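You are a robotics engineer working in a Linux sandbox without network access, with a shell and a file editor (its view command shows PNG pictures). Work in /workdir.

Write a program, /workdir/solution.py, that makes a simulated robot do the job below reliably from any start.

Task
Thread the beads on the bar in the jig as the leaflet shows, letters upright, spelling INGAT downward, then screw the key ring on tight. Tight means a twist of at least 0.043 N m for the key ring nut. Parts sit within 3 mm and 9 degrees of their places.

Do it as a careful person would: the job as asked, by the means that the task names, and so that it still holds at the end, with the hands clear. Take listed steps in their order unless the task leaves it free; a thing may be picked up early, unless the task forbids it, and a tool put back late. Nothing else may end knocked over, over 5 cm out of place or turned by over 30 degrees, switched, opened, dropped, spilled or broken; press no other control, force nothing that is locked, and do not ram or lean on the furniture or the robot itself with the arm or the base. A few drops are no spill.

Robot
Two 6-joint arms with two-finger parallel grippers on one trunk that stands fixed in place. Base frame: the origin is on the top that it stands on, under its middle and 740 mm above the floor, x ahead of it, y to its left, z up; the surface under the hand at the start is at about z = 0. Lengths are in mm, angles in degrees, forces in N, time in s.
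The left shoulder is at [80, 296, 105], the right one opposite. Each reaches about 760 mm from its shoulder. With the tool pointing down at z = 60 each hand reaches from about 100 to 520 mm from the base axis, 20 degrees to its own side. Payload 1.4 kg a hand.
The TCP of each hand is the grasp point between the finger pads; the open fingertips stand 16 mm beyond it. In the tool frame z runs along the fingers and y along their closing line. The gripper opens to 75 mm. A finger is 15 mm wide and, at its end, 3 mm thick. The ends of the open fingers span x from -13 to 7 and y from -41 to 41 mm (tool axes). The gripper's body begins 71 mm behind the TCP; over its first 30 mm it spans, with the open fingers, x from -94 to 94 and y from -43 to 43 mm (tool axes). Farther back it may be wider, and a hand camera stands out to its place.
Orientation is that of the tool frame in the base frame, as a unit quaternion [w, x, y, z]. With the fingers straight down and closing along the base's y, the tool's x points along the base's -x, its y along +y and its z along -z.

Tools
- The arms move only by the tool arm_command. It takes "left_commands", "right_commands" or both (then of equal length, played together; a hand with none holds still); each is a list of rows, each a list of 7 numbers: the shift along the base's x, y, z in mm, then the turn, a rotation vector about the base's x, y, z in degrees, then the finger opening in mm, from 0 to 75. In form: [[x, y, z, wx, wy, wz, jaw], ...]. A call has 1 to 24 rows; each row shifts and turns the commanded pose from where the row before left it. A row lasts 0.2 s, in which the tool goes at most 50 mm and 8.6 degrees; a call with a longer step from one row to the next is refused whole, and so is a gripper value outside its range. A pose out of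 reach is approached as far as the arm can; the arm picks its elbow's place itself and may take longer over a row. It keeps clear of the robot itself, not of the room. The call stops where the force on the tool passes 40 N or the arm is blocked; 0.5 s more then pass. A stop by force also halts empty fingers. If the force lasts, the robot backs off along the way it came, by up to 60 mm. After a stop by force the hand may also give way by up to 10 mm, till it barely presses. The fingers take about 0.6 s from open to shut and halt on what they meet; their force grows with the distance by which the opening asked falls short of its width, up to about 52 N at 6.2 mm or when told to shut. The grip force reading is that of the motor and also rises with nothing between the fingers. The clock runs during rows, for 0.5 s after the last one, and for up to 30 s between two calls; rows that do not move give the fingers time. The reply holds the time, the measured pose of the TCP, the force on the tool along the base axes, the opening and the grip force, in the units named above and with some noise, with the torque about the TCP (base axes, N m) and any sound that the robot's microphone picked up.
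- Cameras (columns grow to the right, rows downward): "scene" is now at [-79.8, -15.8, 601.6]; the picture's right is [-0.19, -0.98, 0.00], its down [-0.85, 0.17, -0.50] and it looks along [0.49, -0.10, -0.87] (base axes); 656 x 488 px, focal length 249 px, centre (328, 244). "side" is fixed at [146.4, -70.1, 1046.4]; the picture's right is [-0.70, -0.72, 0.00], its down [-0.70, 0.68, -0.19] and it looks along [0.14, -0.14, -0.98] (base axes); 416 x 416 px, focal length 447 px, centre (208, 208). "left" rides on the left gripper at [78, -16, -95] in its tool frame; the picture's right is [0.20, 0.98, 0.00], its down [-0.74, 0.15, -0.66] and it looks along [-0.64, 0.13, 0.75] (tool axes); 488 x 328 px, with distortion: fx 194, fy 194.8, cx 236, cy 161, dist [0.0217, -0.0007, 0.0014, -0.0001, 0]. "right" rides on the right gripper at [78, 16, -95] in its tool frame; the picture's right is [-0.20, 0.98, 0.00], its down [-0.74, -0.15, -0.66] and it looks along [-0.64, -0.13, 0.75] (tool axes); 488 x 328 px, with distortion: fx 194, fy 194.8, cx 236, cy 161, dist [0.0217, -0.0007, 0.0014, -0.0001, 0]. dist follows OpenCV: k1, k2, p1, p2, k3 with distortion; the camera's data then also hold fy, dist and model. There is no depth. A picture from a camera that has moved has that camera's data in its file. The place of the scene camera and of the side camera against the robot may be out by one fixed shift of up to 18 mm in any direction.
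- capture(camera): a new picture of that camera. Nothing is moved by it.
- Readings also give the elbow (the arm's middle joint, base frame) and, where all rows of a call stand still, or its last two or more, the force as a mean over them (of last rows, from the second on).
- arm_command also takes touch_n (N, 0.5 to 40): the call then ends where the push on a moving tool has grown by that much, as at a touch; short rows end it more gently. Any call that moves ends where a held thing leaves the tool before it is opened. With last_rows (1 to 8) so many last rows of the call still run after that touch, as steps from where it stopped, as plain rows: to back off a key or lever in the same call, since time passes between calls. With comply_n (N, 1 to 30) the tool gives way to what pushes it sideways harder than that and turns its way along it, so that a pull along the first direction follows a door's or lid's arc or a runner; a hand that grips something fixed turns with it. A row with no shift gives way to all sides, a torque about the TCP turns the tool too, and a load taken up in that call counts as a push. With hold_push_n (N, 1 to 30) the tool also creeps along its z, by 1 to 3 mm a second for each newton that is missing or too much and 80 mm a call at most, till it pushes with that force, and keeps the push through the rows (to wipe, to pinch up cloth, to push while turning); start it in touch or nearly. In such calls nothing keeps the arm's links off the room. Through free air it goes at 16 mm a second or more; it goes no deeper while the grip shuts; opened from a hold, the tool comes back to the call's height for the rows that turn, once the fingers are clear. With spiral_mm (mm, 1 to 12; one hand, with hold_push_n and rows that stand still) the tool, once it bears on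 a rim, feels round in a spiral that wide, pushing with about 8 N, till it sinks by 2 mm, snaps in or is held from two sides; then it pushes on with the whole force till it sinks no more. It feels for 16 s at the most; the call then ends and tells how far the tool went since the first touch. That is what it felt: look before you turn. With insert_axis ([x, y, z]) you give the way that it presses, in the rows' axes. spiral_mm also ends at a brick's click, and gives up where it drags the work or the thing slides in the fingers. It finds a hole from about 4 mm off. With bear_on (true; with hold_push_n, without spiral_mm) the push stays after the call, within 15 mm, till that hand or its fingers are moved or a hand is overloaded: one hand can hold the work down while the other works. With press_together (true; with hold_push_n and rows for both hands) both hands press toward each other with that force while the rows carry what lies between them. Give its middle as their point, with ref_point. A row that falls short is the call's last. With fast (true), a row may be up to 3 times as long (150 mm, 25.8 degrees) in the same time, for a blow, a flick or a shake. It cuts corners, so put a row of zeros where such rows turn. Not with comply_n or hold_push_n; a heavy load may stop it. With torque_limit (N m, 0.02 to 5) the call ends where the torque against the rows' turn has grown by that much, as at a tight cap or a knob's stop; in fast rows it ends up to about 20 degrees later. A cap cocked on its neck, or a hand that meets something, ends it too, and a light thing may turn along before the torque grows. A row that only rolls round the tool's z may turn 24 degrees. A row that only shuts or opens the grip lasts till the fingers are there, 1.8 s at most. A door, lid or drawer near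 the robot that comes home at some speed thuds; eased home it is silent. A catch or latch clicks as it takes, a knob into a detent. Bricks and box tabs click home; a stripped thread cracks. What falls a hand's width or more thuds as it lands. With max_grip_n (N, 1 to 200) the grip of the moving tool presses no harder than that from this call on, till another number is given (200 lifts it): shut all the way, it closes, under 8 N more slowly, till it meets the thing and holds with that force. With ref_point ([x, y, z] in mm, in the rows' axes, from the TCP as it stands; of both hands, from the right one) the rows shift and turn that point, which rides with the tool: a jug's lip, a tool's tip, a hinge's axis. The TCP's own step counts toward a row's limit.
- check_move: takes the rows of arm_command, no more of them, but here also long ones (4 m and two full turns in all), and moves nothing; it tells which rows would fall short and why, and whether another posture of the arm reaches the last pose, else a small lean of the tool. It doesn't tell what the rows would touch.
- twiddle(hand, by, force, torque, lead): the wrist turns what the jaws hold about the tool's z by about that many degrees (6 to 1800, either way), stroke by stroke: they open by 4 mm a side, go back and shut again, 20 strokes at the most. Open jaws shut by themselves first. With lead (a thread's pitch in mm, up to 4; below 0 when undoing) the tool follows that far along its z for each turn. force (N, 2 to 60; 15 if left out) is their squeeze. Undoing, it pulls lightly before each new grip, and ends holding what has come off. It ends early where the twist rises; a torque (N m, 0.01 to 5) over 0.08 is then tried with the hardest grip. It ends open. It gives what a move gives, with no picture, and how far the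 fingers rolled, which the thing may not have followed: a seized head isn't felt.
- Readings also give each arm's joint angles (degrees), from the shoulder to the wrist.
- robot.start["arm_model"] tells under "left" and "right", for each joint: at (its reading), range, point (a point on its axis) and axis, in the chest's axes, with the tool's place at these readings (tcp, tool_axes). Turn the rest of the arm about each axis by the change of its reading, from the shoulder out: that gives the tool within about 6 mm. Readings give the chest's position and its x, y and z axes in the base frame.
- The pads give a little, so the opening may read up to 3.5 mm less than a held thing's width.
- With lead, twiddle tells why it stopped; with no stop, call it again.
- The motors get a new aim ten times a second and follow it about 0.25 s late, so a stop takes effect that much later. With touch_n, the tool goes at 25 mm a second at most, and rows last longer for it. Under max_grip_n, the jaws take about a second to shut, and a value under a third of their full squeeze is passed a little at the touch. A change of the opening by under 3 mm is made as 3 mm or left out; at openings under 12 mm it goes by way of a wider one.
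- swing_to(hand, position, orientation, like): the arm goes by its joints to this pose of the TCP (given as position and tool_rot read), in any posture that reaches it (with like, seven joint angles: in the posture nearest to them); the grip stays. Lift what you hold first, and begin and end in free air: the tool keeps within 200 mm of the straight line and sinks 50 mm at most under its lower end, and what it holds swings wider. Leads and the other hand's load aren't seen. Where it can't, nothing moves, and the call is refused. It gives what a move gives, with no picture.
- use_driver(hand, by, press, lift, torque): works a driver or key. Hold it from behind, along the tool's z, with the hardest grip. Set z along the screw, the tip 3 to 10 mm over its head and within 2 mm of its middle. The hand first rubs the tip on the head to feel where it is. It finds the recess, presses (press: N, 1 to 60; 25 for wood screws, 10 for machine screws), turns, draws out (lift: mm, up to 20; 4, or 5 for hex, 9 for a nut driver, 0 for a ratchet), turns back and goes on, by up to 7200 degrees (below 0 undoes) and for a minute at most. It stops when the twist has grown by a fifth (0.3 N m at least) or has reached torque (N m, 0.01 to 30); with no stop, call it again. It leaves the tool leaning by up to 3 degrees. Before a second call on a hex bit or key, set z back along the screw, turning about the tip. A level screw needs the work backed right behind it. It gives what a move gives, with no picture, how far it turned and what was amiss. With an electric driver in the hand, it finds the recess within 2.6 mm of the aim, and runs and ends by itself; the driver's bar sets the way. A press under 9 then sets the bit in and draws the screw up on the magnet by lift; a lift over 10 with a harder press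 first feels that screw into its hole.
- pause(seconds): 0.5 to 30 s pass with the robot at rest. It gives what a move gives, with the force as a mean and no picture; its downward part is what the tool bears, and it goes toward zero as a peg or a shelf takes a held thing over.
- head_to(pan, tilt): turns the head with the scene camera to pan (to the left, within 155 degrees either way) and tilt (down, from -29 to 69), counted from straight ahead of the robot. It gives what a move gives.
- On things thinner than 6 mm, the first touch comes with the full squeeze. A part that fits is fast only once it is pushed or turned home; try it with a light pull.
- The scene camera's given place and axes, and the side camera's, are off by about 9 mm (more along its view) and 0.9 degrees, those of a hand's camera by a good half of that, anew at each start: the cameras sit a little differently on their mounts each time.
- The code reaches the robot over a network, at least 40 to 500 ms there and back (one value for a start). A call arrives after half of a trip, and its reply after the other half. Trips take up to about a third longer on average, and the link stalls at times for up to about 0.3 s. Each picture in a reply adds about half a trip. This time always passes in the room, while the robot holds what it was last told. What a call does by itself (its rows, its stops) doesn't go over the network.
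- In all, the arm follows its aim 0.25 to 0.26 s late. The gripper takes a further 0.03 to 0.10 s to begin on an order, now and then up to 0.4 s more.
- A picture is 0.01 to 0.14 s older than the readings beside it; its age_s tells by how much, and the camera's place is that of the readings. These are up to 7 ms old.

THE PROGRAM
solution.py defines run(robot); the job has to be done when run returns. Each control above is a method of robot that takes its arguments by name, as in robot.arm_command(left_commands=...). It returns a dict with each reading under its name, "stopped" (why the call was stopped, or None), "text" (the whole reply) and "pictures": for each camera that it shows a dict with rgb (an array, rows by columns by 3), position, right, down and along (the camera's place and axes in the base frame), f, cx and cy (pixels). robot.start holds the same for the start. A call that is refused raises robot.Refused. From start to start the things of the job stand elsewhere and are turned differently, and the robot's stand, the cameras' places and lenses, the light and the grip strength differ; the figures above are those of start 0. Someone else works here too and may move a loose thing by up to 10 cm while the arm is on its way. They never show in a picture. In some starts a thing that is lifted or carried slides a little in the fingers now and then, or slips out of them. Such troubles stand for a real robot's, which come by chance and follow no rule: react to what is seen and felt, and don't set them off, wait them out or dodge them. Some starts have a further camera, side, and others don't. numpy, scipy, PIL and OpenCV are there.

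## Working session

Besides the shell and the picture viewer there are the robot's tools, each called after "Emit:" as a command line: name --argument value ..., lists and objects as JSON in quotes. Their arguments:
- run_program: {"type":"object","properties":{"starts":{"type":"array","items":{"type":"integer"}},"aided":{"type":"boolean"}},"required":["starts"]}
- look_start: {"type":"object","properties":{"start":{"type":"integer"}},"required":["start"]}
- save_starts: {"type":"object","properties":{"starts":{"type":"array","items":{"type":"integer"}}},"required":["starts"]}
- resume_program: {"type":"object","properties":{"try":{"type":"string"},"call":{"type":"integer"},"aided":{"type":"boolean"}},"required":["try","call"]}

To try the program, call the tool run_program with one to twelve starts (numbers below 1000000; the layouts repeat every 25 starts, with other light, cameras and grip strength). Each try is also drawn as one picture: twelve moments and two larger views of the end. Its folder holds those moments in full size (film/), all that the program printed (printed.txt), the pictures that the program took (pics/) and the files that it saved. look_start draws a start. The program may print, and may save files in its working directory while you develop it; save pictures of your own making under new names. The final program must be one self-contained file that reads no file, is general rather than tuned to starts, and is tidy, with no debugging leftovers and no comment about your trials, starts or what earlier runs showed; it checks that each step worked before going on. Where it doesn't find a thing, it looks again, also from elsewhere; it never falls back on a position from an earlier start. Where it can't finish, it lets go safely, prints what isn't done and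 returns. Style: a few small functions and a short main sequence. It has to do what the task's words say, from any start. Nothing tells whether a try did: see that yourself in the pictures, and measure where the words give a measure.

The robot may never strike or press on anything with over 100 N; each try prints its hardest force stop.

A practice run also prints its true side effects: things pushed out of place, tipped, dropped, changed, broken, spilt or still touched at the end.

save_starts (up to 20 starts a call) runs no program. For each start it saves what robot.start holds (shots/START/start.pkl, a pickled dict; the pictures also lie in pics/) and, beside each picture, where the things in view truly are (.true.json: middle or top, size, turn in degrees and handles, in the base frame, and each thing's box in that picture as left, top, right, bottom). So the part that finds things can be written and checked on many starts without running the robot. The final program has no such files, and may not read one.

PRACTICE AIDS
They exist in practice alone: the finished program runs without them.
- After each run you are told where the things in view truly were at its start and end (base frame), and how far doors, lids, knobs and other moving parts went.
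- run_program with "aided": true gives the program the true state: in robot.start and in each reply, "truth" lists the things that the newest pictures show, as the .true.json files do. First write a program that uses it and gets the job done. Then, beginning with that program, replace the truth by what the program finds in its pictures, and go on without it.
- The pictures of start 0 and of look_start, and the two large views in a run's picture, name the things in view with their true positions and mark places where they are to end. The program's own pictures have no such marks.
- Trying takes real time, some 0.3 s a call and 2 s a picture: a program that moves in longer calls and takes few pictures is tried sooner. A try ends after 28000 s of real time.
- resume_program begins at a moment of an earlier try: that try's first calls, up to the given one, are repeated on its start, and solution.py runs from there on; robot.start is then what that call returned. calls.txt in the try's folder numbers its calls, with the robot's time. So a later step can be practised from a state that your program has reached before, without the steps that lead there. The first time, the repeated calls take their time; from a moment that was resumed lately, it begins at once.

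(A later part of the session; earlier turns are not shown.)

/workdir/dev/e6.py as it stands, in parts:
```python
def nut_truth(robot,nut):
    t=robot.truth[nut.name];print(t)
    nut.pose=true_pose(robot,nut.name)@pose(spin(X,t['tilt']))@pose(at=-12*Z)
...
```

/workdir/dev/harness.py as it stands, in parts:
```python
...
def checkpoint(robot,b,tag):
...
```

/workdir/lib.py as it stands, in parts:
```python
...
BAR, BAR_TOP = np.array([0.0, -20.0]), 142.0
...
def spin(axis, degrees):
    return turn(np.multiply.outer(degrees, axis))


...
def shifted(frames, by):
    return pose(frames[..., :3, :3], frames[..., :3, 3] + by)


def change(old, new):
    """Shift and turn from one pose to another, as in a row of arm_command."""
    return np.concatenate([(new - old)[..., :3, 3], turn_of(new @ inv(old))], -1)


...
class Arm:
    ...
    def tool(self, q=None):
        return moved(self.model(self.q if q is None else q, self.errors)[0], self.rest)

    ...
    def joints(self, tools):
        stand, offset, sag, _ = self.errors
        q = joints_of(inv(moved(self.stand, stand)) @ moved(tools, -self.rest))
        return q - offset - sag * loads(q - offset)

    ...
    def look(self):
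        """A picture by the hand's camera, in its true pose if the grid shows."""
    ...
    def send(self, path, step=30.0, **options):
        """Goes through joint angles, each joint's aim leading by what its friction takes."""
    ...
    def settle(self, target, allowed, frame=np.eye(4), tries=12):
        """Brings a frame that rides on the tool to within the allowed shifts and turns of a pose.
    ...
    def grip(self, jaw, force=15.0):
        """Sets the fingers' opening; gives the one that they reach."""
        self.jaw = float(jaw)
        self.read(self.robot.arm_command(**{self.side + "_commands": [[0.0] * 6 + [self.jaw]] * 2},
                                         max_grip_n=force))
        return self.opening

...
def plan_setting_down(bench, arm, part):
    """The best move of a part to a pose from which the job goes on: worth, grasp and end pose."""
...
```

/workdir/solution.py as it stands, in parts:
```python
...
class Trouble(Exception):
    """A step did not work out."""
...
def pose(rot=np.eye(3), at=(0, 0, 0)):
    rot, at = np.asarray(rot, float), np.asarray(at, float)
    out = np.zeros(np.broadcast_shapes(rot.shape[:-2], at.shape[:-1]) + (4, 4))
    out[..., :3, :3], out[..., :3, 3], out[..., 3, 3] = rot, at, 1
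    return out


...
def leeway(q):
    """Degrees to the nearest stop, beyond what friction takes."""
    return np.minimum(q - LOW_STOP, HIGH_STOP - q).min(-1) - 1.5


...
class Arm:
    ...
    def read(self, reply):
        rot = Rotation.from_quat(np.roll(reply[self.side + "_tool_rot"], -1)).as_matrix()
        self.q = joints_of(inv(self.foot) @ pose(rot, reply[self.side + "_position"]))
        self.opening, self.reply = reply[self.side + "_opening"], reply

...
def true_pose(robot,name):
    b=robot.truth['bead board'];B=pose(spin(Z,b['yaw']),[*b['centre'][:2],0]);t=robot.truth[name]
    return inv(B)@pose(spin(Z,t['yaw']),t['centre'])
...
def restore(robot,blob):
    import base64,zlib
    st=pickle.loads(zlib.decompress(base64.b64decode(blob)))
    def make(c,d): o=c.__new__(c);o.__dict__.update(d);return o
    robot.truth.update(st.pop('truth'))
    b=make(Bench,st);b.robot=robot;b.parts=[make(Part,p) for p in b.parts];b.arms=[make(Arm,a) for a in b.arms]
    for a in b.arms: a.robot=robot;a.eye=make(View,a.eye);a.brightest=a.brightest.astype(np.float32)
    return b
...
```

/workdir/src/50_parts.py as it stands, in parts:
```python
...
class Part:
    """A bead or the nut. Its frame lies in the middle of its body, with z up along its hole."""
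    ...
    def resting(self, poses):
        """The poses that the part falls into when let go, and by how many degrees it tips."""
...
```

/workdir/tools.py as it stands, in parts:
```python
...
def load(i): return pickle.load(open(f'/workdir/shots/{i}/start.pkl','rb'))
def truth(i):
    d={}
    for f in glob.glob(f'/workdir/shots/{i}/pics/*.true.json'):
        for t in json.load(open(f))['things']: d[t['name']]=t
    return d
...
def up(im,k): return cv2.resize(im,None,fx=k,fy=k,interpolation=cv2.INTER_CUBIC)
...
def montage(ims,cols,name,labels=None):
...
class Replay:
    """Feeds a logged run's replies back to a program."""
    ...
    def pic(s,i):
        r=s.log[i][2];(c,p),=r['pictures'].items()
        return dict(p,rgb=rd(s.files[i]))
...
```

```bash
cd /workdir && cat src/40_bench.py src/50_parts.py src/70_moves.py
```

```text
# ---------------------------------------------------------------- the bench and ways across it

def box_gap(points, middle, half):
    beyond = abs(points - middle) - half
    return norm(np.maximum(beyond, 0), axis=-1) + np.minimum(beyond.max(-1), 0)


def pole_gap(points, place, radius, top):
    aside, above = norm(points[..., :2] - place, axis=-1) - radius, points[..., 2] - top
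    return np.hypot(np.maximum(aside, 0), np.maximum(above, 0)) + np.minimum(np.maximum(aside, above), 0)


def ground(places):
    return BOARD_TOP * (abs(places[..., :2]) < BOARD_HALF).all(-1)


class Bench:
    """What stands where, and how the arms keep clear of it."""

    def __init__(self, robot):
        self.robot = robot
        scene = View(robot.start["pictures"]["scene"])
        self.board, _ = find_board(scene)
        scene.pose = inv(self.board) @ scene.pose
        self.leaflet = find_leaflet(scene)
        self.arms = sorted((Arm(robot, side, self.board) for side in ("left", "right")),
                           key=lambda arm: norm(arm.stand[:2, 3] - BAR))
        self.parts, self.threaded = [], 0
        self.dice = np.random.default_rng(0)

    def gaps(self, points, arm, but=None):
        """The distances from points to all that an arm must not touch, but for one part."""
        post = apply(moved(arm.stand, arm.errors[0]) @ inv(arm.foot), np.zeros(3))[:2]
        x, y, z = np.moveaxis(apply(inv(self.leaflet), points), -1, 0)
        lean = np.arctan2(LEAFLET_DEPTH, LEAFLET_HEIGHT)
        gaps = [np.maximum.reduce([z * np.sin(lean) - y * np.cos(lean), abs(x) - LEAFLET_HALF - 5,
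                                   z - LEAFLET_HEIGHT]) - 4,
                WALL - points[..., 1],
                box_gap(points, [*BAR, 0], [*JIG_HALF, JIG_TOP]),
                pole_gap(points, CUSHION, 11, 18), pole_gap(points, post, 55, 25),
                pole_gap(points, post, 36, 700), pole_gap(points, BAR, 10, FOOT_TOP + BEAD * self.threaded)]
        if but != "bar":
            gaps.append(pole_gap(points, BAR, 3, BAR_TOP))
        balls = [part.balls() for part in self.parts if part is not but and part.pose is not None]
        balls += [other.balls(other.q, other.jaw) for other in self.arms if other is not arm]
        centres, radii = (np.concatenate(both) for both in zip(*balls))
        apart = cdist(points.reshape(-1, 3), centres) - radii
        return np.minimum.reduce(gaps + [apart.min(1).reshape(points.shape[:-1])])

    def clearance(self, arm, q, jaw, but=None):
        """The room around an arm at joint angles; the fingertips may come down to the ground."""
        centres, radii = arm.balls(q, jaw)
        below = np.minimum(centres[..., 2], box_gap(centres, 0, [*BOARD_HALF, BOARD_TOP])) - radii
        below[..., :8] = 4 * below[..., :8] + 8
        return np.minimum(self.gaps(centres, arm, but) - radii, below).min(-1)

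    def travel(self, arm, goal):
        """Moves an arm to joint angles, by way of up to two others where things are between."""
        jaw = max(arm.jaw, arm.opening)
        margin = 18 if len(arm.fixes) > 2 else 45
        ends = np.array([arm.q, goal])
        ends_room = self.clearance(arm, ends, jaw) - 2

        def lack(stops):
            q = np.linspace(stops[:, :-1], stops[:, 1:], 14, axis=2).reshape(len(stops), -1, 6)
            far = norm(tool_of(q)[..., None, :3, 3] - tool_of(ends)[:, :3, 3], axis=-1)
            need = np.minimum(margin, (ends_room + 0.15 * far).min(-1))
            return np.maximum(need - self.clearance(arm, q, jaw), 0).max(1)

        routes = ends[None]
        for vias in (1, 1, 2, 2, 2, 2, 0):
            lacks = lack(routes)
            if lacks.min() == 0:
                break
            if not vias:
                raise Trouble("no free way for the %s arm" % arm.side)
            shares = np.sort(self.dice.random((80, vias, 1)), 1).round(1)
            between = arm.q + shares * (goal - arm.q) + self.dice.random((80, 1, 1)) * (
                [0, -30, 0, -10, 0, 0] + self.dice.normal(size=(80, vias, 6)) * [10, 15, 15, 15, 10, 15])
            between = np.clip(between, LOW_STOP + 4, HIGH_STOP - 4)
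            routes = np.insert(np.tile(ends, (80, 1, 1)), [1] * vias, between, 1)
        route = routes[(abs(np.diff(routes, axis=1)).sum((1, 2)) + 1e6 * (lacks > 0)).argmin()]
        if not arm.send(np.repeat(route[1:], 2, 0)[:-1]):
            raise Trouble("the %s arm was stopped: %s" % (arm.side, arm.reply["stopped"]))

    def ease(self, arm, tools, jaw, but=None):
        """How comfortably an arm takes poses of its tool; below zero where it cannot."""
        q = arm.joints(tools)
        ease = np.minimum(leeway(q), 8)
        some = ease > 0
        if some.any():
            ease[some] = np.minimum(ease[some], self.clearance(arm, q[some], jaw, but) - 1)
        return ease


# ---------------------------------------------------------------- parts

HOLD = np.array([1.0, 0, 13])


def circle(radius, height, count=24):
    return spin(Z, np.arange(count) * 360 / count) @ [radius, 0, height]


def facing(heading, pitch, at=(0, 0, 0)):
    """Poses of the tool that hold a thing at a place; with more pitch the camera is lower."""
    return pose(spin(Z, heading) @ spin(Y, np.negative(pitch)) @ DOWN, at) @ pose(at=-HOLD)


RING = circle(11, 0) @ spin(X, 90) + 19 * Z
BODIES = {
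    "cube": [lattice(*[[-7, 7]] * 3)],
    "flower": [np.vstack([circle(3, z, 12) + lobe for z in (-7, 7)]) for lobe in circle(5.5, 0, 6)],
    "round": [np.vstack([circle(np.sqrt(8.5 ** 2 - z ** 2), z) for z in (-7, -5.5, -3, 0, 3, 5.5, 7)])],
    "nut": [np.vstack([circle(7, -7), circle(7, 7)])]}


class Part:
    """A bead or the nut. Its frame lies in the middle of its body, with z up along its hole."""

    def __init__(self, name, shape, letter=""):
        self.name, self.shape, self.letter, self.pose = name, shape, letter, None
        self.corners = np.vstack(BODIES[shape])
        self.width = {"flower": 15.5, "round": 17.0}.get(shape, 14.0)
        self.yaws = np.arange(0, 360, {"flower": 60, "round": 30}.get(shape, 90))

    def balls(self):
        balls = np.array([[0, 0, 0, 10.0], [0, 0, 19, 12]])[:1 + (self.shape == "nut")]
        return apply(self.pose, balls[:, :3]), balls[:, 3]

    def flips(self, poses):
        """The quarter turns from each pose to an upright one."""
        up = poses[..., 2, 2]
        if self.shape == "round":
            return 1 * (abs(up) < 0.85)
        return np.round(np.arccos(np.clip(abs(up) if self.shape == "flower" else up, -1, 1)) * 2 / np.pi)

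    def resting(self, poses):
        """The poses that the part falls into when let go, and by how many degrees it tips."""
        ups = poses[..., 2, :3]
        faces = np.sign(ups) * (abs(ups) == abs(ups).max(-1, keepdims=True))
        if self.shape != "cube":
            faces = np.where(faces[..., 2:], faces, ups * [1, 1, 0])
        faces = (poses[..., :3, :3] @ faces[..., None])[..., 0]
        faces /= norm(faces, axis=-1, keepdims=True)
        angles = np.degrees(np.arccos(np.clip(faces[..., 2], -1, 1)))
        axes = np.cross(faces, Z)
        tips = turn(axes * (angles / (norm(axes, axis=-1) + 1e-9))[..., None])
        return self.grounded(pose(tips @ poses[..., :3, :3], poses[..., :3, 3])), angles

    def grounded(self, poses):
        lowest = apply(poses, self.corners)[..., 2].min(-1)
        return shifted(poses, np.multiply.outer(ground(poses[..., :3, 3]) - lowest, Z))

    def grasps(self, pitches):
        """Poses of the tool in the part's frame."""
        grasps = facing(*lattice(self.yaws, pitches).T)
        if self.shape != "nut":
            return grasps
        grasps = shifted(grasps, -1.5 * Z * abs(grasps[:, :1, 1]))
        x, y, z = np.moveaxis(apply(inv(grasps), RING), -1, 0)
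        return grasps[~((abs(y) > 6.5) & (z < 18) & (x < 8.5) & (x > 0.65 * z - 18)).any(1)]


# ---------------------------------------------------------------- planning

NEXT_PITCHES = ([15, 20, 25], [-45, 55], [-135, 140])
HOVER = 40 * Z


def reach_ease(bench, arm, part, tools):
    """How easily an arm comes down to poses with its fingers around a part."""
    ease = np.full(tools.shape[:-2], -99.0)
    for rise in (0, 0.5, 1):
        some = (tools[..., 2, 2] < -0.5) & (abs(tools[..., 2, 1]) < 0.6) & ((ease > 0) | (rise == 0))
        if some.any():
            now = bench.ease(arm, shifted(tools[some], rise * HOVER), part.width + 14, part)
            ease[some] = np.minimum(now, ease[some]) if rise else now
    return ease - 20 * abs(tools[..., 2, 1])


def free_spots(bench, arm, part):
    """Roomy places on the board, near to the arm that threads and within this arm's reach."""
    spots = lattice(span(-240, 240, 20), span(-85, 85, 17), [BOARD_TOP + 7])
    far, main = (norm(spots[:, :2] - one.stand[:2, 3], axis=1) for one in (arm, bench.arms[0]))
    room = np.minimum(bench.gaps(spots, arm, part), norm(spots[:, :2] - BAR, axis=1) - 50)
    worth = np.minimum(room, 45) - 0.1 * abs(main - 320) - 0.2 * np.maximum(far - 400, 0)
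    return spots[np.argsort(worth + bench.dice.normal(0, 4, len(spots)))[-14:]]


def plan_setting_down(bench, arm, part):
    """The best move of a part to a pose from which the job goes on: worth, grasp and end pose."""
    grasps = part.grasps(span(-175, 180, 5))
    taking = reach_ease(bench, arm, part, part.pose @ grasps)
    grasps, taking = grasps[taking > 0], taking[taking > 0]
    if not len(grasps):
        return -np.inf, None, None
    spots, pitches = free_spots(bench, arm, part), span(-40, 45, 5)
    picked, pitch = lattice(range(len(grasps)), pitches).T
    picked = picked.astype(int)
    rests, tipping = part.resting(facing(0 * pitch, pitch) @ inv(grasps[picked]))
    good = np.flatnonzero((tipping < 16) & (part.flips(rests) <= part.flips(part.pose)))
    chance = 8.0 ** -part.flips(rests[good])
    tries = bench.dice.choice(good, 1500, p=chance / chance.sum())
    places = bench.dice.choice(spots, len(tries))
    heading = arm.heading(places) + bench.dice.uniform(-115, 115, len(tries))
    grasps = grasps[picked[tries]]
    ends = shifted(part.grounded(facing(heading, pitch[tries], places) @ inv(grasps)), Z)
    ease = np.minimum(taking[picked[tries]], reach_ease(bench, arm, part, ends @ grasps))
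    rests = part.resting(ends)[0]
    flips, worth = part.flips(rests), np.full(len(tries), -np.inf)
    for count, pitches in enumerate(NEXT_PITCHES):
        some = np.flatnonzero((flips == count) & (ease > 0))
        some = some[np.argsort(0.2 * tipping[tries[some]] - ease[some])[:40]]
        if len(some):
            then = reach_ease(bench, bench.arms[0], part, rests[some, None] @ part.grasps(pitches)).max(1)
            worth[some] = np.where(then > 0, ease[some] + then / 2 - 0.2 * tipping[tries[some]] - 30 * count, -np.inf)
    best = worth.argmax()
    return worth[best], grasps[best], ends[best]
```

```bash
cd /workdir && cat dev/harness.py dev/e5.py dev/e6.py tools.py mk.sh
```

```text
import pickle, time, traceback
np.set_printoptions(precision=2,suppress=True,linewidth=170)
class Log:
    def __init__(s,robot): s.r=robot; s.start=robot.start; s.Refused=robot.Refused; s.log=[('start',{},robot.start)]; s.notes=[]; s.truth={}; s.see(robot.start)
    def see(s,r):
        for t in r.get('truth') or []: s.truth[t['name']]=t
    def __getattr__(s,n):
        def f(**k):
            r=getattr(s.r,n)(**k); s.log.append((n,k,r)); s.see(r); return r
        return f
    def note(s,*a): s.notes.append((len(s.log)-1,)+a)
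    def save(s):
        for i,(n,k,r) in enumerate(s.log):
            if i and r.get('pictures'):
                r['pictures']={c:{a:b for a,b in p.items() if a!='rgb'} for c,p in r['pictures'].items()}
        pickle.dump((s.log,s.notes),open('log.pkl','wb'))
def run(robot):
    r=Log(robot)
    try: main(r)
    except Exception: traceback.print_exc()
    finally: r.save()
def tcp_pose(heading,tilt,at,side=0): return pose(spin(Z,heading)@spin(Y,-tilt)@spin(X,side)@DOWN,at)
def true_pose(robot,name):
    b=robot.truth['bead board'];B=pose(spin(Z,b['yaw']),[*b['centre'][:2],0]);t=robot.truth[name]
    return inv(B)@pose(spin(Z,t['yaw']),t['centre'])
def say(a,tag):
    r=a.reply;s=a.side
    print(tag,'tcp',a.tool()[:3,3],'jaw',r[s+'_opening'],r[s+'_gripper_force'],'F',r[s+'_ft_force'],'T',r[s+'_torque'],r['stopped'],[l for l in r['text'].split('\n') if not l.split(':')[0] in r and l.strip()][:3])
def outward(a,at):
    o=np.asarray(at)[:2]-a.stand[:2,3];return np.degrees(np.arctan2(o[1],o[0]))
def calib(b,a):
    h=outward(a,BAR);R=spin(Z,h);bar=np.r_[BAR,0]
    for dh,tilt,side,o,s,z in [(0,28,0,-20,0,205),(35,30,0,-10,0,195),(-35,30,0,-10,30,195),(0,20,15,-60,-50,175),(0,20,-15,-70,50,175),(0,40,0,-70,0,210)]:
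        b.travel(a,a.joints(tcp_pose(h+dh,tilt,bar+R@[o,s,z],side)));a.look()
    a.tips=find_fingertips(a.brightest);a.calibrate();a.look()
_look=Arm.look
def _noted(self,*a,**k):
    v=_look(self,*a,**k);self.robot.note('look',self.side,v.pose,self.tool(),self.opening,v.fixed);return v
Arm.look=_noted
def checkpoint(robot,b,tag):
    b.robot=None
    for a in b.arms: a.robot=None
    st=dict(b.__dict__,arms=[dict(a.__dict__,eye=dict(a.eye.__dict__,rgb=None,grey=None,hidden=None),brightest=a.brightest.astype(np.float16),reply={k:v for k,v in a.reply.items() if k!='pictures'}) for a in b.arms],parts=[p.__dict__ for p in b.parts],truth=robot.truth)
    for k in list(st):
        if k in('views',): st[k]=[]
    pickle.dump(st,open(f'ck_{tag}.pkl','wb'));print('checkpoint',tag,'clock',[r['clock'] for n,k,r in robot.log if 'clock' in r][-1])
    b.robot=robot
    for a in b.arms: a.robot=robot
def restore(robot,blob):
    import base64,zlib
    st=pickle.loads(zlib.decompress(base64.b64decode(blob)))
    def make(c,d): o=c.__new__(c);o.__dict__.update(d);return o
    robot.truth.update(st.pop('truth'))
    b=make(Bench,st);b.robot=robot;b.parts=[make(Part,p) for p in b.parts];b.arms=[make(Arm,a) for a in b.arms]
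    for a in b.arms: a.robot=robot;a.eye=make(View,a.eye);a.brightest=a.brightest.astype(np.float32)
    return b
NAMES=['red flower bead','purple letter bead','blue letter bead','green letter bead','yellow letter bead','pink letter bead','white round bead']
HOLD=np.array([1,0,13.])
def grasps(az,pitches):
    g=lattice(az,pitches)
    return pose(spin(Z,g[:,0])@spin(Y,-g[:,1])@DOWN)@pose(at=-HOLD),g
def bead(robot,b,a,p,az,lower=12):
    p.pose=true_pose(robot,p.name)
    G,g=grasps(az,span(10,35,5))
    goals=pose(spin(Z,az-az[0]),[*BAR,BAR_TOP+7])
    e1=np.minimum(b.ease(a,p.pose@G,30,p),b.ease(a,shifted(p.pose@G,40*Z),30,p))
    T=goals[:,None]@G[None]
    e2=np.minimum(b.ease(a,shifted(T,16*Z),30,'bar'),b.ease(a,shifted(T,-12*Z),30,'bar'))
    sc=np.minimum(e1,e2)-0.15*g[:,1];j,i=np.unravel_index(sc.argmax(),sc.shape)
    print(p.name,p.pose[:3,3],g[i],e1[i].round(1),e2[j,i].round(1))
    a.jaw=32;T=p.pose@G[i]
    b.travel(a,a.joints(shifted(T,40*Z)));a.look()
    robot.pause(seconds=2);a.look()
    if norm((true_pose(robot,p.name)-p.pose)[:3,3])>3: return bead(robot,b,a,p,az)
    a.glide(shifted(T,8*Z));a.look();a.settle(T,np.array([1.5,1.5,1,2.5,2.5,4]));a.look();pass
    a.grip(0);a.look()
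    held=inv(a.tool())@p.pose;held[1,3]=0;p.pose=None
    a.glide(shifted(a.tool(),40*Z))
    held=pose(inv(G[i])[:3,:3],held[:3,3])
    b.travel(a,a.joints(shifted(goals[j],16*Z)@inv(held)));a.look()
    low=held@pose(at=-7*Z);tip=pose(goals[j,:3,:3],[*BAR,BAR_TOP])
    a.settle(shifted(tip,4*Z),np.array([.8,.8,2.5,4,4,6]),low);a.look()
    print('over',change(tip,a.tool()@low))
    for d in (-2,-lower):
        a.settle(shifted(tip,d*Z),np.array([1,1,1.5,3,3,5]),low,tries=3);a.look()
    a.grip(30);a.look()
    a.glide(shifted(a.tool(),28*Z));a.look();b.threaded+=1
    print(robot.truth[p.name])
def main(robot):
    b=Bench(robot);a=b.arms[0];calib(b,a)
    b.parts=[Part(n,'bead') for n in NAMES]
    for p in b.parts:
        if p.name in robot.truth: p.pose=true_pose(robot,p.name)
    for p in b.parts[:int(NB)]:
        bead(robot,b,a,p,np.arange(0,360,60.) if 'flower' in p.name else np.arange(0,360,90.))
    checkpoint(robot,b,'beads')
    nut=Part('key ring nut','nut');b.parts.append(nut)
    b.travel(a,a.joints(facing(outward(a,[60,-80]),15,[60,-80,170])));a.look()
    nut.pose=true_pose(robot,nut.name)@pose(spin(X,90))@pose(at=-12*Z)
    G,g=grasps(np.array([0,180.]),span(-60,-45,5));G=pose(at=-2*Z)@G
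    def best(e1,goals):
        T=goals[:,None]@G[None]
        e2=np.minimum(b.ease(a,T,26,nut),b.ease(a,shifted(T,40*Z),26,nut))
        sc=np.minimum(e1,e2);j,i=np.unravel_index(sc.argmax(),sc.shape);print(g[i],e1[i],e2[j,i],goals[j,:3,3]);return i,j,sc.max()
    e1=np.minimum(b.ease(a,nut.pose@G,30,nut),b.ease(a,shifted(nut.pose@G,40*Z),30,nut));print(e1)
    c=lattice([-130,-90,90,130],[-60,0],span(0,345,15))
    i,j,e=best(e1,pose(spin(Z,c[:,2]),np.c_[c[:,:2],0*c[:,0]+17])[:,None].reshape(-1,4,4))
NB=7
def nut_truth(robot,nut):
    t=robot.truth[nut.name];print(t)
    nut.pose=true_pose(robot,nut.name)@pose(spin(X,t['tilt']))@pose(at=-12*Z)
def main(robot):
    b=restore(robot,BLOB);a=b.arms[0]
    b.parts=[Part(n,'cube') for n in ('orange letter bead','teal letter bead')]
    for p in b.parts: p.pose=true_pose(robot,p.name)
    nut=Part('key ring nut','nut');b.parts.append(nut);nut_truth(robot,nut)
    for k in range(3):
        t0=time.time();w,G,E=plan_setting_down(b,a,nut);print('plan',w,time.time()-t0,E[:3,2],E[:3,3])
        T=nut.pose@G;a.jaw=30
        b.travel(a,a.joints(shifted(T,HOVER)));a.look();a.glide(shifted(T,7*Z));a.look()
        a.settle(T,np.array([1.5,1.5,1.2,3,3,4]));a.look();a.grip(0);say(a,'grip');a.look()
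        G=inv(nut.pose)@a.tool();G=G@pose(at=Y*inv(G)[1,3]);nut.pose=None
        a.glide(shifted(a.tool(),HOVER));T=E@G
        b.travel(a,a.joints(shifted(T,HOVER)));a.look();print(robot.truth[nut.name]);a.glide(shifted(T,6*Z));a.look()
        a.settle(T,np.array([4,4,1,3,3,6]));say(a,'down');a.look();print(robot.truth[nut.name]);a.grip(30);a.look();a.glide(shifted(a.tool(),HOVER));a.look()
        nut_truth(robot,nut)
        if nut.flips(nut.pose)==0: break
    checkpoint(robot,b,'stood')
    G=facing(np.array([0,180.]),np.array([22,22.]));e=reach_ease(b,a,nut,nut.pose@G);print(e);G=G[e.argmax()]
    T=nut.pose@G;a.jaw=30
    b.travel(a,a.joints(shifted(T,HOVER)));a.look();a.glide(shifted(T,7*Z));a.look()
    a.settle(T,np.array([1,1,1.2,2,2,4]));a.look();a.grip(0);say(a,'grip');a.look();nut_truth(robot,nut)
    b.held=inv(a.tool())@nut.pose;b.held[1,3]=0;nut.pose=None;print(b.held)
    a.glide(shifted(a.tool(),HOVER))
    b.travel(a,a.joints(facing(a.heading(BAR)+60,22,[*BAR,BAR_TOP+7+15])));a.look();print(robot.truth[nut.name])
    checkpoint(robot,b,'over')
import pickle, json, numpy as np, cv2, glob
def load(i): return pickle.load(open(f'/workdir/shots/{i}/start.pkl','rb'))
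def truth(i):
    d={}
    for f in glob.glob(f'/workdir/shots/{i}/pics/*.true.json'):
        for t in json.load(open(f))['things']: d[t['name']]=t
    return d
def save(name,rgb): cv2.imwrite(f'/workdir/tmp/{name}.png',np.ascontiguousarray(rgb[...,::-1]))
def up(im,k): return cv2.resize(im,None,fx=k,fy=k,interpolation=cv2.INTER_CUBIC)
def rd(p): return cv2.imread(p)[...,::-1].copy()
def montage(ims,cols,name,labels=None):
    h=max(i.shape[0] for i in ims); w=max(i.shape[1] for i in ims)
    rows=(len(ims)+cols-1)//cols
    out=np.zeros((rows*h,cols*w,3),np.uint8)
    for k,i in enumerate(ims):
        y,x=k//cols*h,k%cols*w
        out[y:y+i.shape[0],x:x+i.shape[1]]=i
        if labels: cv2.putText(out,str(labels[k]),(x+3,y+14),0,0.5,(255,255,0),1)
    save(name,out)
class Replay:
    """Feeds a logged run's replies back to a program."""
    class Refused(Exception): pass
    def __init__(s,run):
        s.dir=f'/workdir/runs/{run}'; s.log,s.notes=pickle.load(open(s.dir+'/log.pkl','rb')); s.start=s.log[0][2]; s.i=0
        fs=sorted((f for f in glob.glob(s.dir+'/pics/*.png') if not f.split('/')[-1].startswith('000')),key=lambda f:int(f.split('/')[-1].split('_')[0]))
        s.files=dict(zip([i for i,l in enumerate(s.log) if i and l[2].get('pictures')],fs))
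    def pic(s,i):
        r=s.log[i][2];(c,p),=r['pictures'].items()
        return dict(p,rgb=rd(s.files[i]))
    def __getattr__(s,n):
        def f(**k):
            s.i+=1;m,_,r=s.log[s.i];assert m==n,(m,n,s.i)
            if r.get('pictures'): r=dict(r,pictures={list(r['pictures'])[0]:s.pic(s.i)})
            return r
        return f
#!/bin/bash
cd /workdir; cat src/*.py > lib.py
if [ -n "$1" ]; then cat lib.py dev/harness.py dev/$1.py > solution.py; fi
if [ -n "$2" ]; then python3 -c "
import base64,zlib,sys
print('BLOB=%r'%base64.b64encode(zlib.compress(open('$2','rb').read())))" >> solution.py; fi
```

View /workdir/start0/pics/000_scene.png

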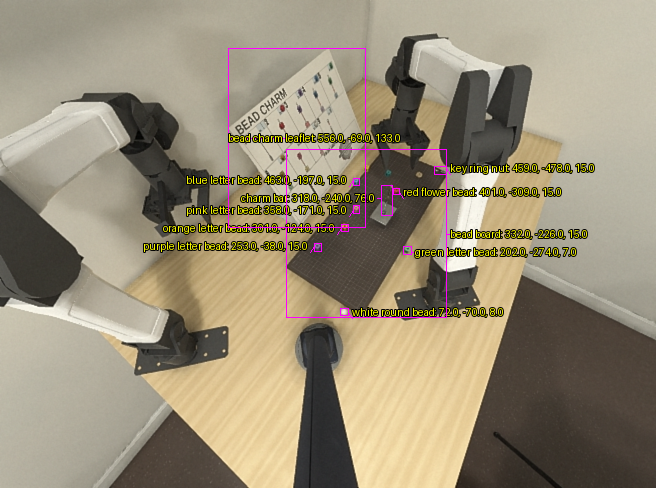

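```bash
cd /workdir && ls runs runs/011_start10 runs/011_start10/film && cat runs/011_start10/printed.txt | tail -40; cat shots/10/pics/000_scene.true.json | python3 -c "
import json,sys
for t in json.load(sys.stdin)['things']: print(t)"
```

```text
runs:
002_start1
004_start1
005_start2
005_start7
005_start9
006_start1
006_start2
007_start2
008_start2
009_start10
010_start10
011_start10

runs/011_start10:
calls.txt
ck_stood.pkl
film
film.png
log.pkl
pics
printed.txt
solution.py

runs/011_start10/film:
00_0s.png
01_32s.png
02_49s.png
03_74s.png
04_99s.png
05_119s.png
06_149s.png
07_180s.png
08_223s.png
09_275s.png
10_323s.png
11_381s.png
{'name': 'key ring nut', 'centre': [314.0, -262.0, 15.0], 'size': [24.0, 14.0, 38.0], 'yaw': -64.0, 'tilt': 90, 'foot_top_z': [5.0, 25.0]}
plan 11.999999988892787 0.13527250289916992 [0.65 0.28 0.71] [-139.03   17.42   18.9 ]
grip tcp [ 66.83 -75.5   27.64] jaw 13.0 15.0 F [1.0, -0.7, 3.2] T [-0.04, 0.0, 0.02] None []
{'name': 'key ring nut', 'centre': [253.0, -47.0, 65.0], 'size': [24.0, 14.0, 38.0], 'yaw': 79.0, 'tilt': 46, 'foot_top_z': [44.0, 85.0]}
down tcp [-147.74   13.74   26.81] jaw 13.0 14.7 F [0.6, -0.4, 0.5] T [0.0, 0.04, 0.03] None []
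{'name': 'key ring nut', 'centre': [256.0, -49.0, 27.0], 'size': [24.0, 14.0, 38.0], 'yaw': 80.0, 'tilt': 45, 'foot_top_z': [7.0, 48.0]}
{'name': 'key ring nut', 'centre': [269.0, -56.0, 15.0], 'size': [24.0, 14.0, 38.0], 'yaw': 61.0, 'tilt': 90, 'foot_top_z': [5.0, 25.0]}
plan 11.999999988892787 0.17299389839172363 [-0.65 -0.28  0.71] [-240.97  -34.42   18.9 ]
grip tcp [-125.9    23.01   26.96] jaw 13.2 14.3 F [0.4, -0.8, 1.9] T [-0.02, 0.03, 0.0] None []
{'name': 'key ring nut', 'centre': [132.0, -8.0, 66.0], 'size': [24.0, 14.0, 38.0], 'yaw': -123.0, 'tilt': 48, 'foot_top_z': [46.0, 86.0]}
down tcp [-235.22  -32.26   28.67] jaw 13.2 14.9 F [0.2, -0.9, 0.1] T [0.02, 0.01, -0.01] None []
{'name': 'key ring nut', 'centre': [128.0, -7.0, 27.0], 'size': [24.0, 14.0, 38.0], 'yaw': -121.0, 'tilt': 48, 'foot_top_z': [7.0, 48.0]}
{'name': 'key ring nut', 'centre': [118.0, -4.0, 15.0], 'size': [24.0, 14.0, 38.0], 'yaw': -100.0, 'tilt': 90, 'foot_top_z': [5.0, 25.0]}
plan -18.000000000000004 0.17060446739196777 [ 0.72 -0.69 -0.  ] [121.09 -35.04  16.  ]
grip tcp [-243.32  -32.54   25.94] jaw 13.2 13.6 F [-0.1, -0.5, 0.2] T [-0.03, 0.03, 0.01] None []
{'name': 'key ring nut', 'centre': [390.0, -274.0, 52.0], 'size': [24.0, 14.0, 38.0], 'yaw': 1.0, 'tilt': 91, 'foot_top_z': [42.0, 62.0]}
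down tcp [114.77 -30.04  26.1 ] jaw 13.2 13.7 F [0.7, 0.9, 0.6] T [0.01, 0.0, -0.01] None []
{'name': 'key ring nut', 'centre': [393.0, -280.0, 15.0], 'size': [24.0, 14.0, 38.0], 'yaw': 1.0, 'tilt': 91, 'foot_top_z': [5.0, 25.0]}
{'name': 'key ring nut', 'centre': [393.0, -280.0, 15.0], 'size': [24.0, 14.0, 38.0], 'yaw': 1.0, 'tilt': 90, 'foot_top_z': [5.0, 25.0]}
checkpoint stood clock 373.9
[-119. -119.]
Traceback (most recent call last):
  File "solution.py", line 793, in run
    try: main(r)
         ~~~~^^^
  File "solution.py", line 853, in main
    b.travel(a,a.joints(shifted(T,HOVER)));a.look();a.glide(shifted(T,7*Z));a.look()
    ~~~~~~~~^^^^^^^^^^^^^^^^^^^^^^^^^^^^^^
  File "solution.py", line 637, in travel
    raise Trouble("the %s arm was stopped: %s" % (arm.side, arm.reply["stopped"]))
<run_path>.Trouble: the right arm was stopped: stopped in row 6 (right hand): the arm was blocked (forearm on something outside); the commanded pose is now the measured one
{'name': 'red flower bead', 'centre': [378.0, -112.0, 15.0], 'size': [17.0, 17.0, 14.0], 'yaw': 99.0, 'tilt': 0, 'foot_top_z': [8.0, 22.0], 'box': [246, 192, 253, 199]}
{'name': 'purple letter bead', 'centre': [210.0, -18.0, 15.0], 'size': [14.0, 14.0, 14.0], 'yaw': 92.0, 'tilt': 0, 'foot_top_z': [8.0, 22.0], 'box': [242, 255, 251, 264]}
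{'name': 'blue letter bead', 'centre': [380.0, -320.0, 15.0], 'size': [14.0, 14.0, 14.0], 'yaw': 122.0, 'tilt': 0, 'foot_top_z': [8.0, 22.0], 'box': [308, 159, 314, 167]}
{'name': 'green letter bead', 'centre': [341.0, -45.0, 15.0], 'size': [14.0, 14.0, 14.0], 'yaw': -169.0, 'tilt': 0, 'foot_top_z': [8.0, 22.0], 'box': [229, 213, 238, 221]}
{'name': 'yellow letter bead', 'centre': [337.0, -103.0, 15.0], 'size': [14.0, 14.0, 14.0], 'yaw': -157.0, 'tilt': 0, 'foot_top_z': [8.0, 22.0], 'box': [249, 203, 257, 212]}
{'name': 'pink letter bead', 'centre': [101.0, -12.0, 15.0], 'size': [14.0, 14.0, 14.0], 'yaw': -141.0, 'tilt': 0, 'foot_top_z': [8.0, 22.0], 'box': [262, 293, 271, 301]}
{'name': 'white round bead', 'centre': [206.0, -124.0, 15.0], 'size': [17.0, 17.0, 14.0], 'yaw': -169.0, 'tilt': 0, 'foot_top_z': [8.0, 22.0], 'box': [282, 236, 288, 242]}
{'name': 'key ring nut', 'centre': [314.0, -264.0, 15.0], 'size': [24.0, 14.0, 38.0], 'yaw': -64.0, 'tilt': 90, 'foot_top_z': [8.0, 22.0], 'box': [301, 181, 315, 191]}
{'name': 'teal letter bead', 'centre': [477.0, -237.0, 15.0], 'size': [14.0, 14.0, 14.0], 'yaw': -55.0, 'tilt': 0, 'foot_top_z': [8.0, 22.0], 'box': [268, 152, 274, 159]}
{'name': 'charm bar', 'centre': [318.0, -170.0, 76.0], 'size': [10.0, 10.0, 130.0], 'yaw': -45.0, 'tilt': 0, 'foot_top_z': [11.0, 142.0], 'box': [269, 168, 280, 199]}
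{'name': 'bead board', 'centre': [332.0, -156.0, 15.0], 'size': [560.0, 230.0, 30.0], 'yaw': -45.0, 'tilt': 0, 'foot_top_z': [0.0, 30.0], 'box': [193, 127, 329, 309]}
{'name': 'orange letter bead', 'centre': [301.0, -53.0, 15.0], 'size': [14.0, 14.0, 14.0], 'yaw': -48.0, 'tilt': 0, 'foot_top_z': [8.0, 22.0], 'box': [239, 222, 247, 230]}
{'name': 'bead charm leaflet', 'centre': [543.0, -21.0, 133.0], 'size': [420.0, 193.0, 265.0], 'yaw': -47.0, 'tilt': 0, 'foot_top_z': [0.0, 265.0], 'box': [46, 31, 251, 244]}
```

```bash
cd /workdir && python3 - <<'E'
import re
p='src/50_parts.py';s=open(p).read()
s=s.replace("""        faces = np.sign(ups) * (abs(ups) == abs(ups).max(-1, keepdims=True))
        if self.shape != "cube":
            faces = np.where(faces[..., 2:], faces, ups * [1, 1, 0])
""","""        faces = np.sign(ups) * np.eye(3)[abs(ups).argmax(-1)]
        if self.shape != "cube":
            faces = np.where(abs(ups[..., 2:]) > 0.75, ups * Z, ups * [1, 1, 0])
""")
open(p,'w').write(s)
p='src/40_bench.py';s=open(p).read()
s=s.replace("""        jaw = max(arm.jaw, arm.opening)
""","""        if leeway(goal) < -2:
            raise Trouble("out of the %s arm's reach" % arm.side)
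        jaw = max(arm.jaw, arm.opening)
""")
open(p,'w').write(s)
E
./mk.sh e6 runs/010_start10/ck_beads.pkl
cat > t8.py <<'E'
exec(open('solution.py').read())
class R: truth={}
r=R();b=restore(r,BLOB);a=b.arms[0]
b.parts=[Part(n,'cube') for n in ('orange letter bead','teal letter bead')]
for p in b.parts: p.pose=true_pose(r,p.name)
nut=Part('key ring nut','nut');b.parts.append(nut);nut_truth(r,nut)
for k in range(4):
    w,G,E=plan_setting_down(b,a,nut);T=nut.pose@G
    print(w,E[:3,2],E[:3,3],'pick z',T[:3,2],'x',T[:3,0],'place z',(E@G)[:3,2],'x',(E@G)[:3,0],nut.resting(E)[1])
E
python3 t8.py
```

```text
{'name': 'key ring nut', 'centre': [314.0, -262.0, 15.0], 'size': [24.0, 14.0, 38.0], 'yaw': -64.0, 'tilt': 90, 'foot_top_z': [5.0, 25.0]}
9.999999989949051 [-0.09  0.15  0.98] [ 99.87 -50.77  17.11] pick z [ 0.23  0.67 -0.71] x [-0.23 -0.67 -0.71] place z [-0.28  0.5  -0.82] x [-0.4   0.71  0.57] 10.000000000000012
9.999999989949051 [0.17 0.04 0.98] [-159.75   51.06   17.11] pick z [ 0.23  0.67 -0.71] x [-0.23 -0.67 -0.71] place z [ 0.56  0.13 -0.82] x [0.8  0.18 0.57] 10.000000000000012
9.999999989949051 [-0.13  0.11  0.98] [119.8  -50.83  17.11] pick z [ 0.23  0.67 -0.71] x [-0.23 -0.67 -0.71] place z [-0.44  0.37 -0.82] x [-0.63  0.52  0.57] 10.000000000000012
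9.999999989949051 [-0.1   0.14  0.98] [139.84 -50.79  17.11] pick z [ 0.23  0.67 -0.71] x [-0.23 -0.67 -0.71] place z [-0.35  0.46 -0.82] x [-0.5   0.65  0.57] 10.000000000000012
```

Emit:
resume_program --try "010_start10" --call 268 --aided true

```text
start 10: the program ran to its end; ended at 341 s after 47 calls; force stops 0; side effects: charm eye is still touched; picture: runs/012_start10/film.png
truly, at the start (base frame, mm): red flower bead middle [378.0, -112.0, 15.0], turned 99.0 degrees; purple letter bead middle [210.0, -18.0, 15.0], turned 92.0 degrees; blue letter bead middle [380.0, -320.0, 15.0], turned 122.0 degrees; green letter bead middle [341.0, -45.0, 15.0], turned -169.0 degrees; yellow letter bead middle [337.0, -103.0, 15.0], turned -157.0 degrees; pink letter bead middle [101.0, -12.0, 15.0], turned -141.0 degrees; white round bead middle [206.0, -124.0, 15.0], turned -169.0 degrees; key ring nut middle [314.0, -264.0, 15.0], turned -64.0 degrees; teal letter bead middle [477.0, -237.0, 15.0], turned -55.0 degrees; charm bar middle [318.0, -170.0, 76.0], turned -45.0 degrees; bead board middle [332.0, -156.0, 15.0], turned -45.0 degrees; orange letter bead middle [301.0, -53.0, 15.0], turned -48.0 degrees; bead charm leaflet middle [543.0, -21.0, 133.0], turned -47.0 degrees
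truly, at the end (base frame, mm): red flower bead middle [318.0, -170.0, 42.0], turned 16.0 degrees; purple letter bead middle [319.0, -169.0, 56.0], turned 45.0 degrees; blue letter bead middle [318.0, -169.0, 70.0], turned 137.0 degrees; green letter bead middle [318.0, -170.0, 84.0], turned -134.0 degrees; yellow letter bead middle [318.0, -170.0, 98.0], turned 133.0 degrees; pink letter bead middle [318.0, -169.0, 112.0], turned -137.0 degrees; white round bead middle [318.0, -170.0, 126.0], turned 133.0 degrees; key ring nut middle [318.0, -173.0, 174.0], turned -94.0 degrees; charm bar middle [318.0, -169.0, 76.0], turned -45.0 degrees; bead board middle [332.0, -155.0, 15.0], turned -45.0 degrees; orange letter bead middle [301.0, -53.0, 15.0], turned -48.0 degrees; teal letter bead middle [477.0, -237.0, 15.0], turned -55.0 degrees; bead charm leaflet middle [543.0, -21.0, 133.0], turned -47.0 degrees
{'name': 'key ring nut', 'centre': [314.0, -262.0, 15.0], 'size': [24.0, 14.0, 38.0], 'yaw': -64.0, 'tilt': 90, 'foot_top_z': [5.0, 25.0]}
plan 9.999999989949051 0.17140460014343262 [-0.09  0.15  0.98] [ 99.87 -50.77  17.11]
grip tcp [ 65.   -81.78  25.71] jaw 13.0 14.4 F [-0.2, 0.1, 3.1] T [-0.05, 0.07, 0.05] None []
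{'name': 'key ring nut', 'centre': [367.0, -262.0, 65.0], 'size': [24.0, 14.0, 38.0], 'yaw': 180.0, 'tilt': 12, 'foot_top_z': [44.0, 86.0]}
down tcp [103.91 -58.76  25.22] jaw 13.0 14.4 F [-1.4, -1.4, 4.9] T [0.02, -0.01, 0.0] None []
{'name': 'key ring nut', 'centre': [368.0, -261.0, 30.0], 'size': [24.0, 14.0, 38.0], 'yaw': 178.0, 'tilt': 11, 'foot_top_z': [9.0, 50.0]}
{'name': 'key ring nut', 'centre': [366.0, -265.0, 27.0], 'size': [24.0, 14.0, 38.0], 'yaw': 176.0, 'tilt': 0, 'foot_top_z': [8.0, 47.0]}
checkpoint stood clock 318.9
[-55.06   8.  ]
grip tcp [ 99.71 -57.1   26.46] jaw 13.4 13.6 F [0.7, -0.6, 0.8] T [0.04, 0.05, -0.04] None []
{'name': 'key ring nut', 'centre': [366.0, -267.0, 27.0], 'size': [24.0, 14.0, 38.0], 'yaw': 177.0, 'tilt': 0, 'foot_top_z': [8.0, 47.0]}
[[ 0.92 -0.01 -0.38  0.47]
 [-0.01 -1.   -0.    0.  ]
 [-0.38  0.01 -0.92 12.24]
 [ 0.    0.    0.    1.  ]]
{'name': 'key ring nut', 'centre': [318.0, -173.0, 174.0], 'size': [24.0, 14.0, 38.0], 'yaw': -94.0, 'tilt': 1, 'foot_top_z': [154.0, 193.0]}
checkpoint over clock 340.4
```

```bash
cd /workdir && ls runs/012_start10 && tail -3 runs/012_start10/calls.txt | cut -c1-200 && python3 - <<'E'
from tools import *
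R=Replay('012_start10')
ks=sorted(R.files)
ims=[up(R.pic(k)['rgb'][60:260,136:336],2) for k in ks]
montage(ims,5,'m',ks)
E
```

```text
calls.txt
ck_over.pkl
ck_stood.pkl
film
film.png
log.pkl
pics
printed.txt
solution.py
313 339.6 s arm_command
314 340.4 s arm_command
315 340.4 s capture
```

View /workdir/tmp/m.png

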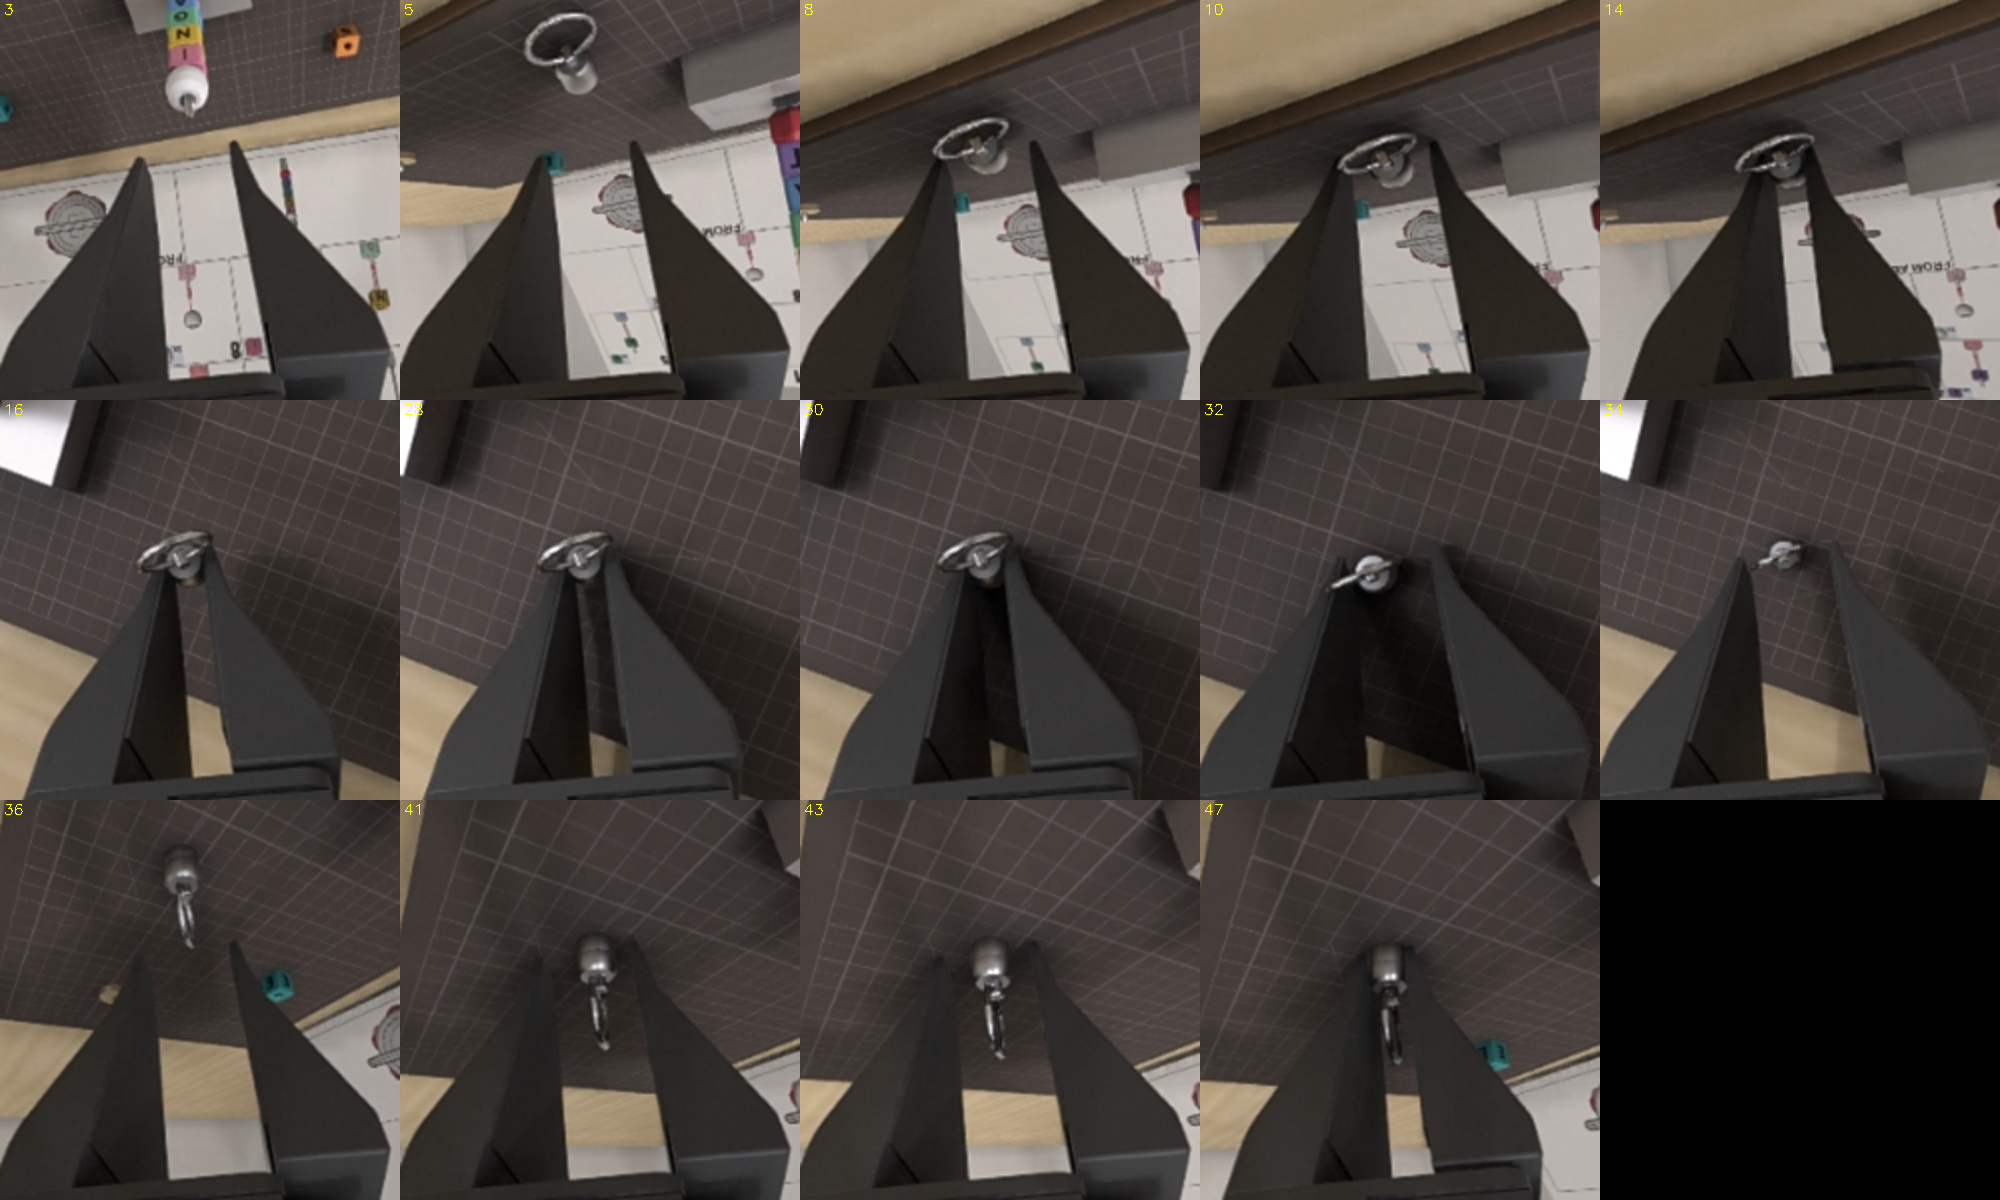

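```bash
cd /workdir && python3 - <<'E'
s=open('tools.py').read()
s=s.replace("s.files=dict(zip([i for i,l in enumerate(s.log) if i and l[2].get('pictures')],fs))","s.files=dict(zip([i for i,l in enumerate(s.log) if i and l[2].get('pictures')][::-1],fs[::-1]))")
open('tools.py','w').write(s)
E
cat > dev/e7.py <<'E'
def nt(robot):
    t=robot.truth['key ring nut'];return t['centre'],t['yaw'],t['tilt'],robot.truth['charm bar']['centre'],robot.truth['charm bar']['tilt']
def main(robot):
    b=restore(robot,BLOB);a=b.arms[0]
    low=b.held@pose(at=-7*Z)
    here=a.tool()@low;tip=pose(spin(Z,np.degrees(np.arctan2(here[1,0],here[0,0]))),[*BAR,BAR_TOP])
    a.settle(shifted(tip,3*Z),np.array([.7,.7,2,2,2,8]),low);a.look();print(change(tip,a.tool()@low),nt(robot))
    for d in (0,-2,-4,-6):
        a.settle(shifted(tip,d*Z),np.array([1,1,1,3,3,8]),low,tries=2);r=a.reply;a.look();print(d,change(tip,a.tool()@low),nt(robot),r['right_ft_force'])
    checkpoint(robot,b,'on')
    z=(a.tool()@low)[2,3]-BAR_TOP-1
    for k in range(4):
        fr=shifted(tip@pose(spin(Z,-30*k-np.arange(1,6)*6.)),z*Z)
        a.send(a.joints(fr@inv(low)));r=a.reply;a.look()
        print(k,change(fr[-1],a.tool()@low),nt(robot),r['right_ft_force'],r['right_torque'],r['right_opening'])
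    print(r['text'])
    a.grip(30);a.look();print(nt(robot))
E
./mk.sh e7 runs/012_start10/ck_over.pkl
```

```text
(no output)
```

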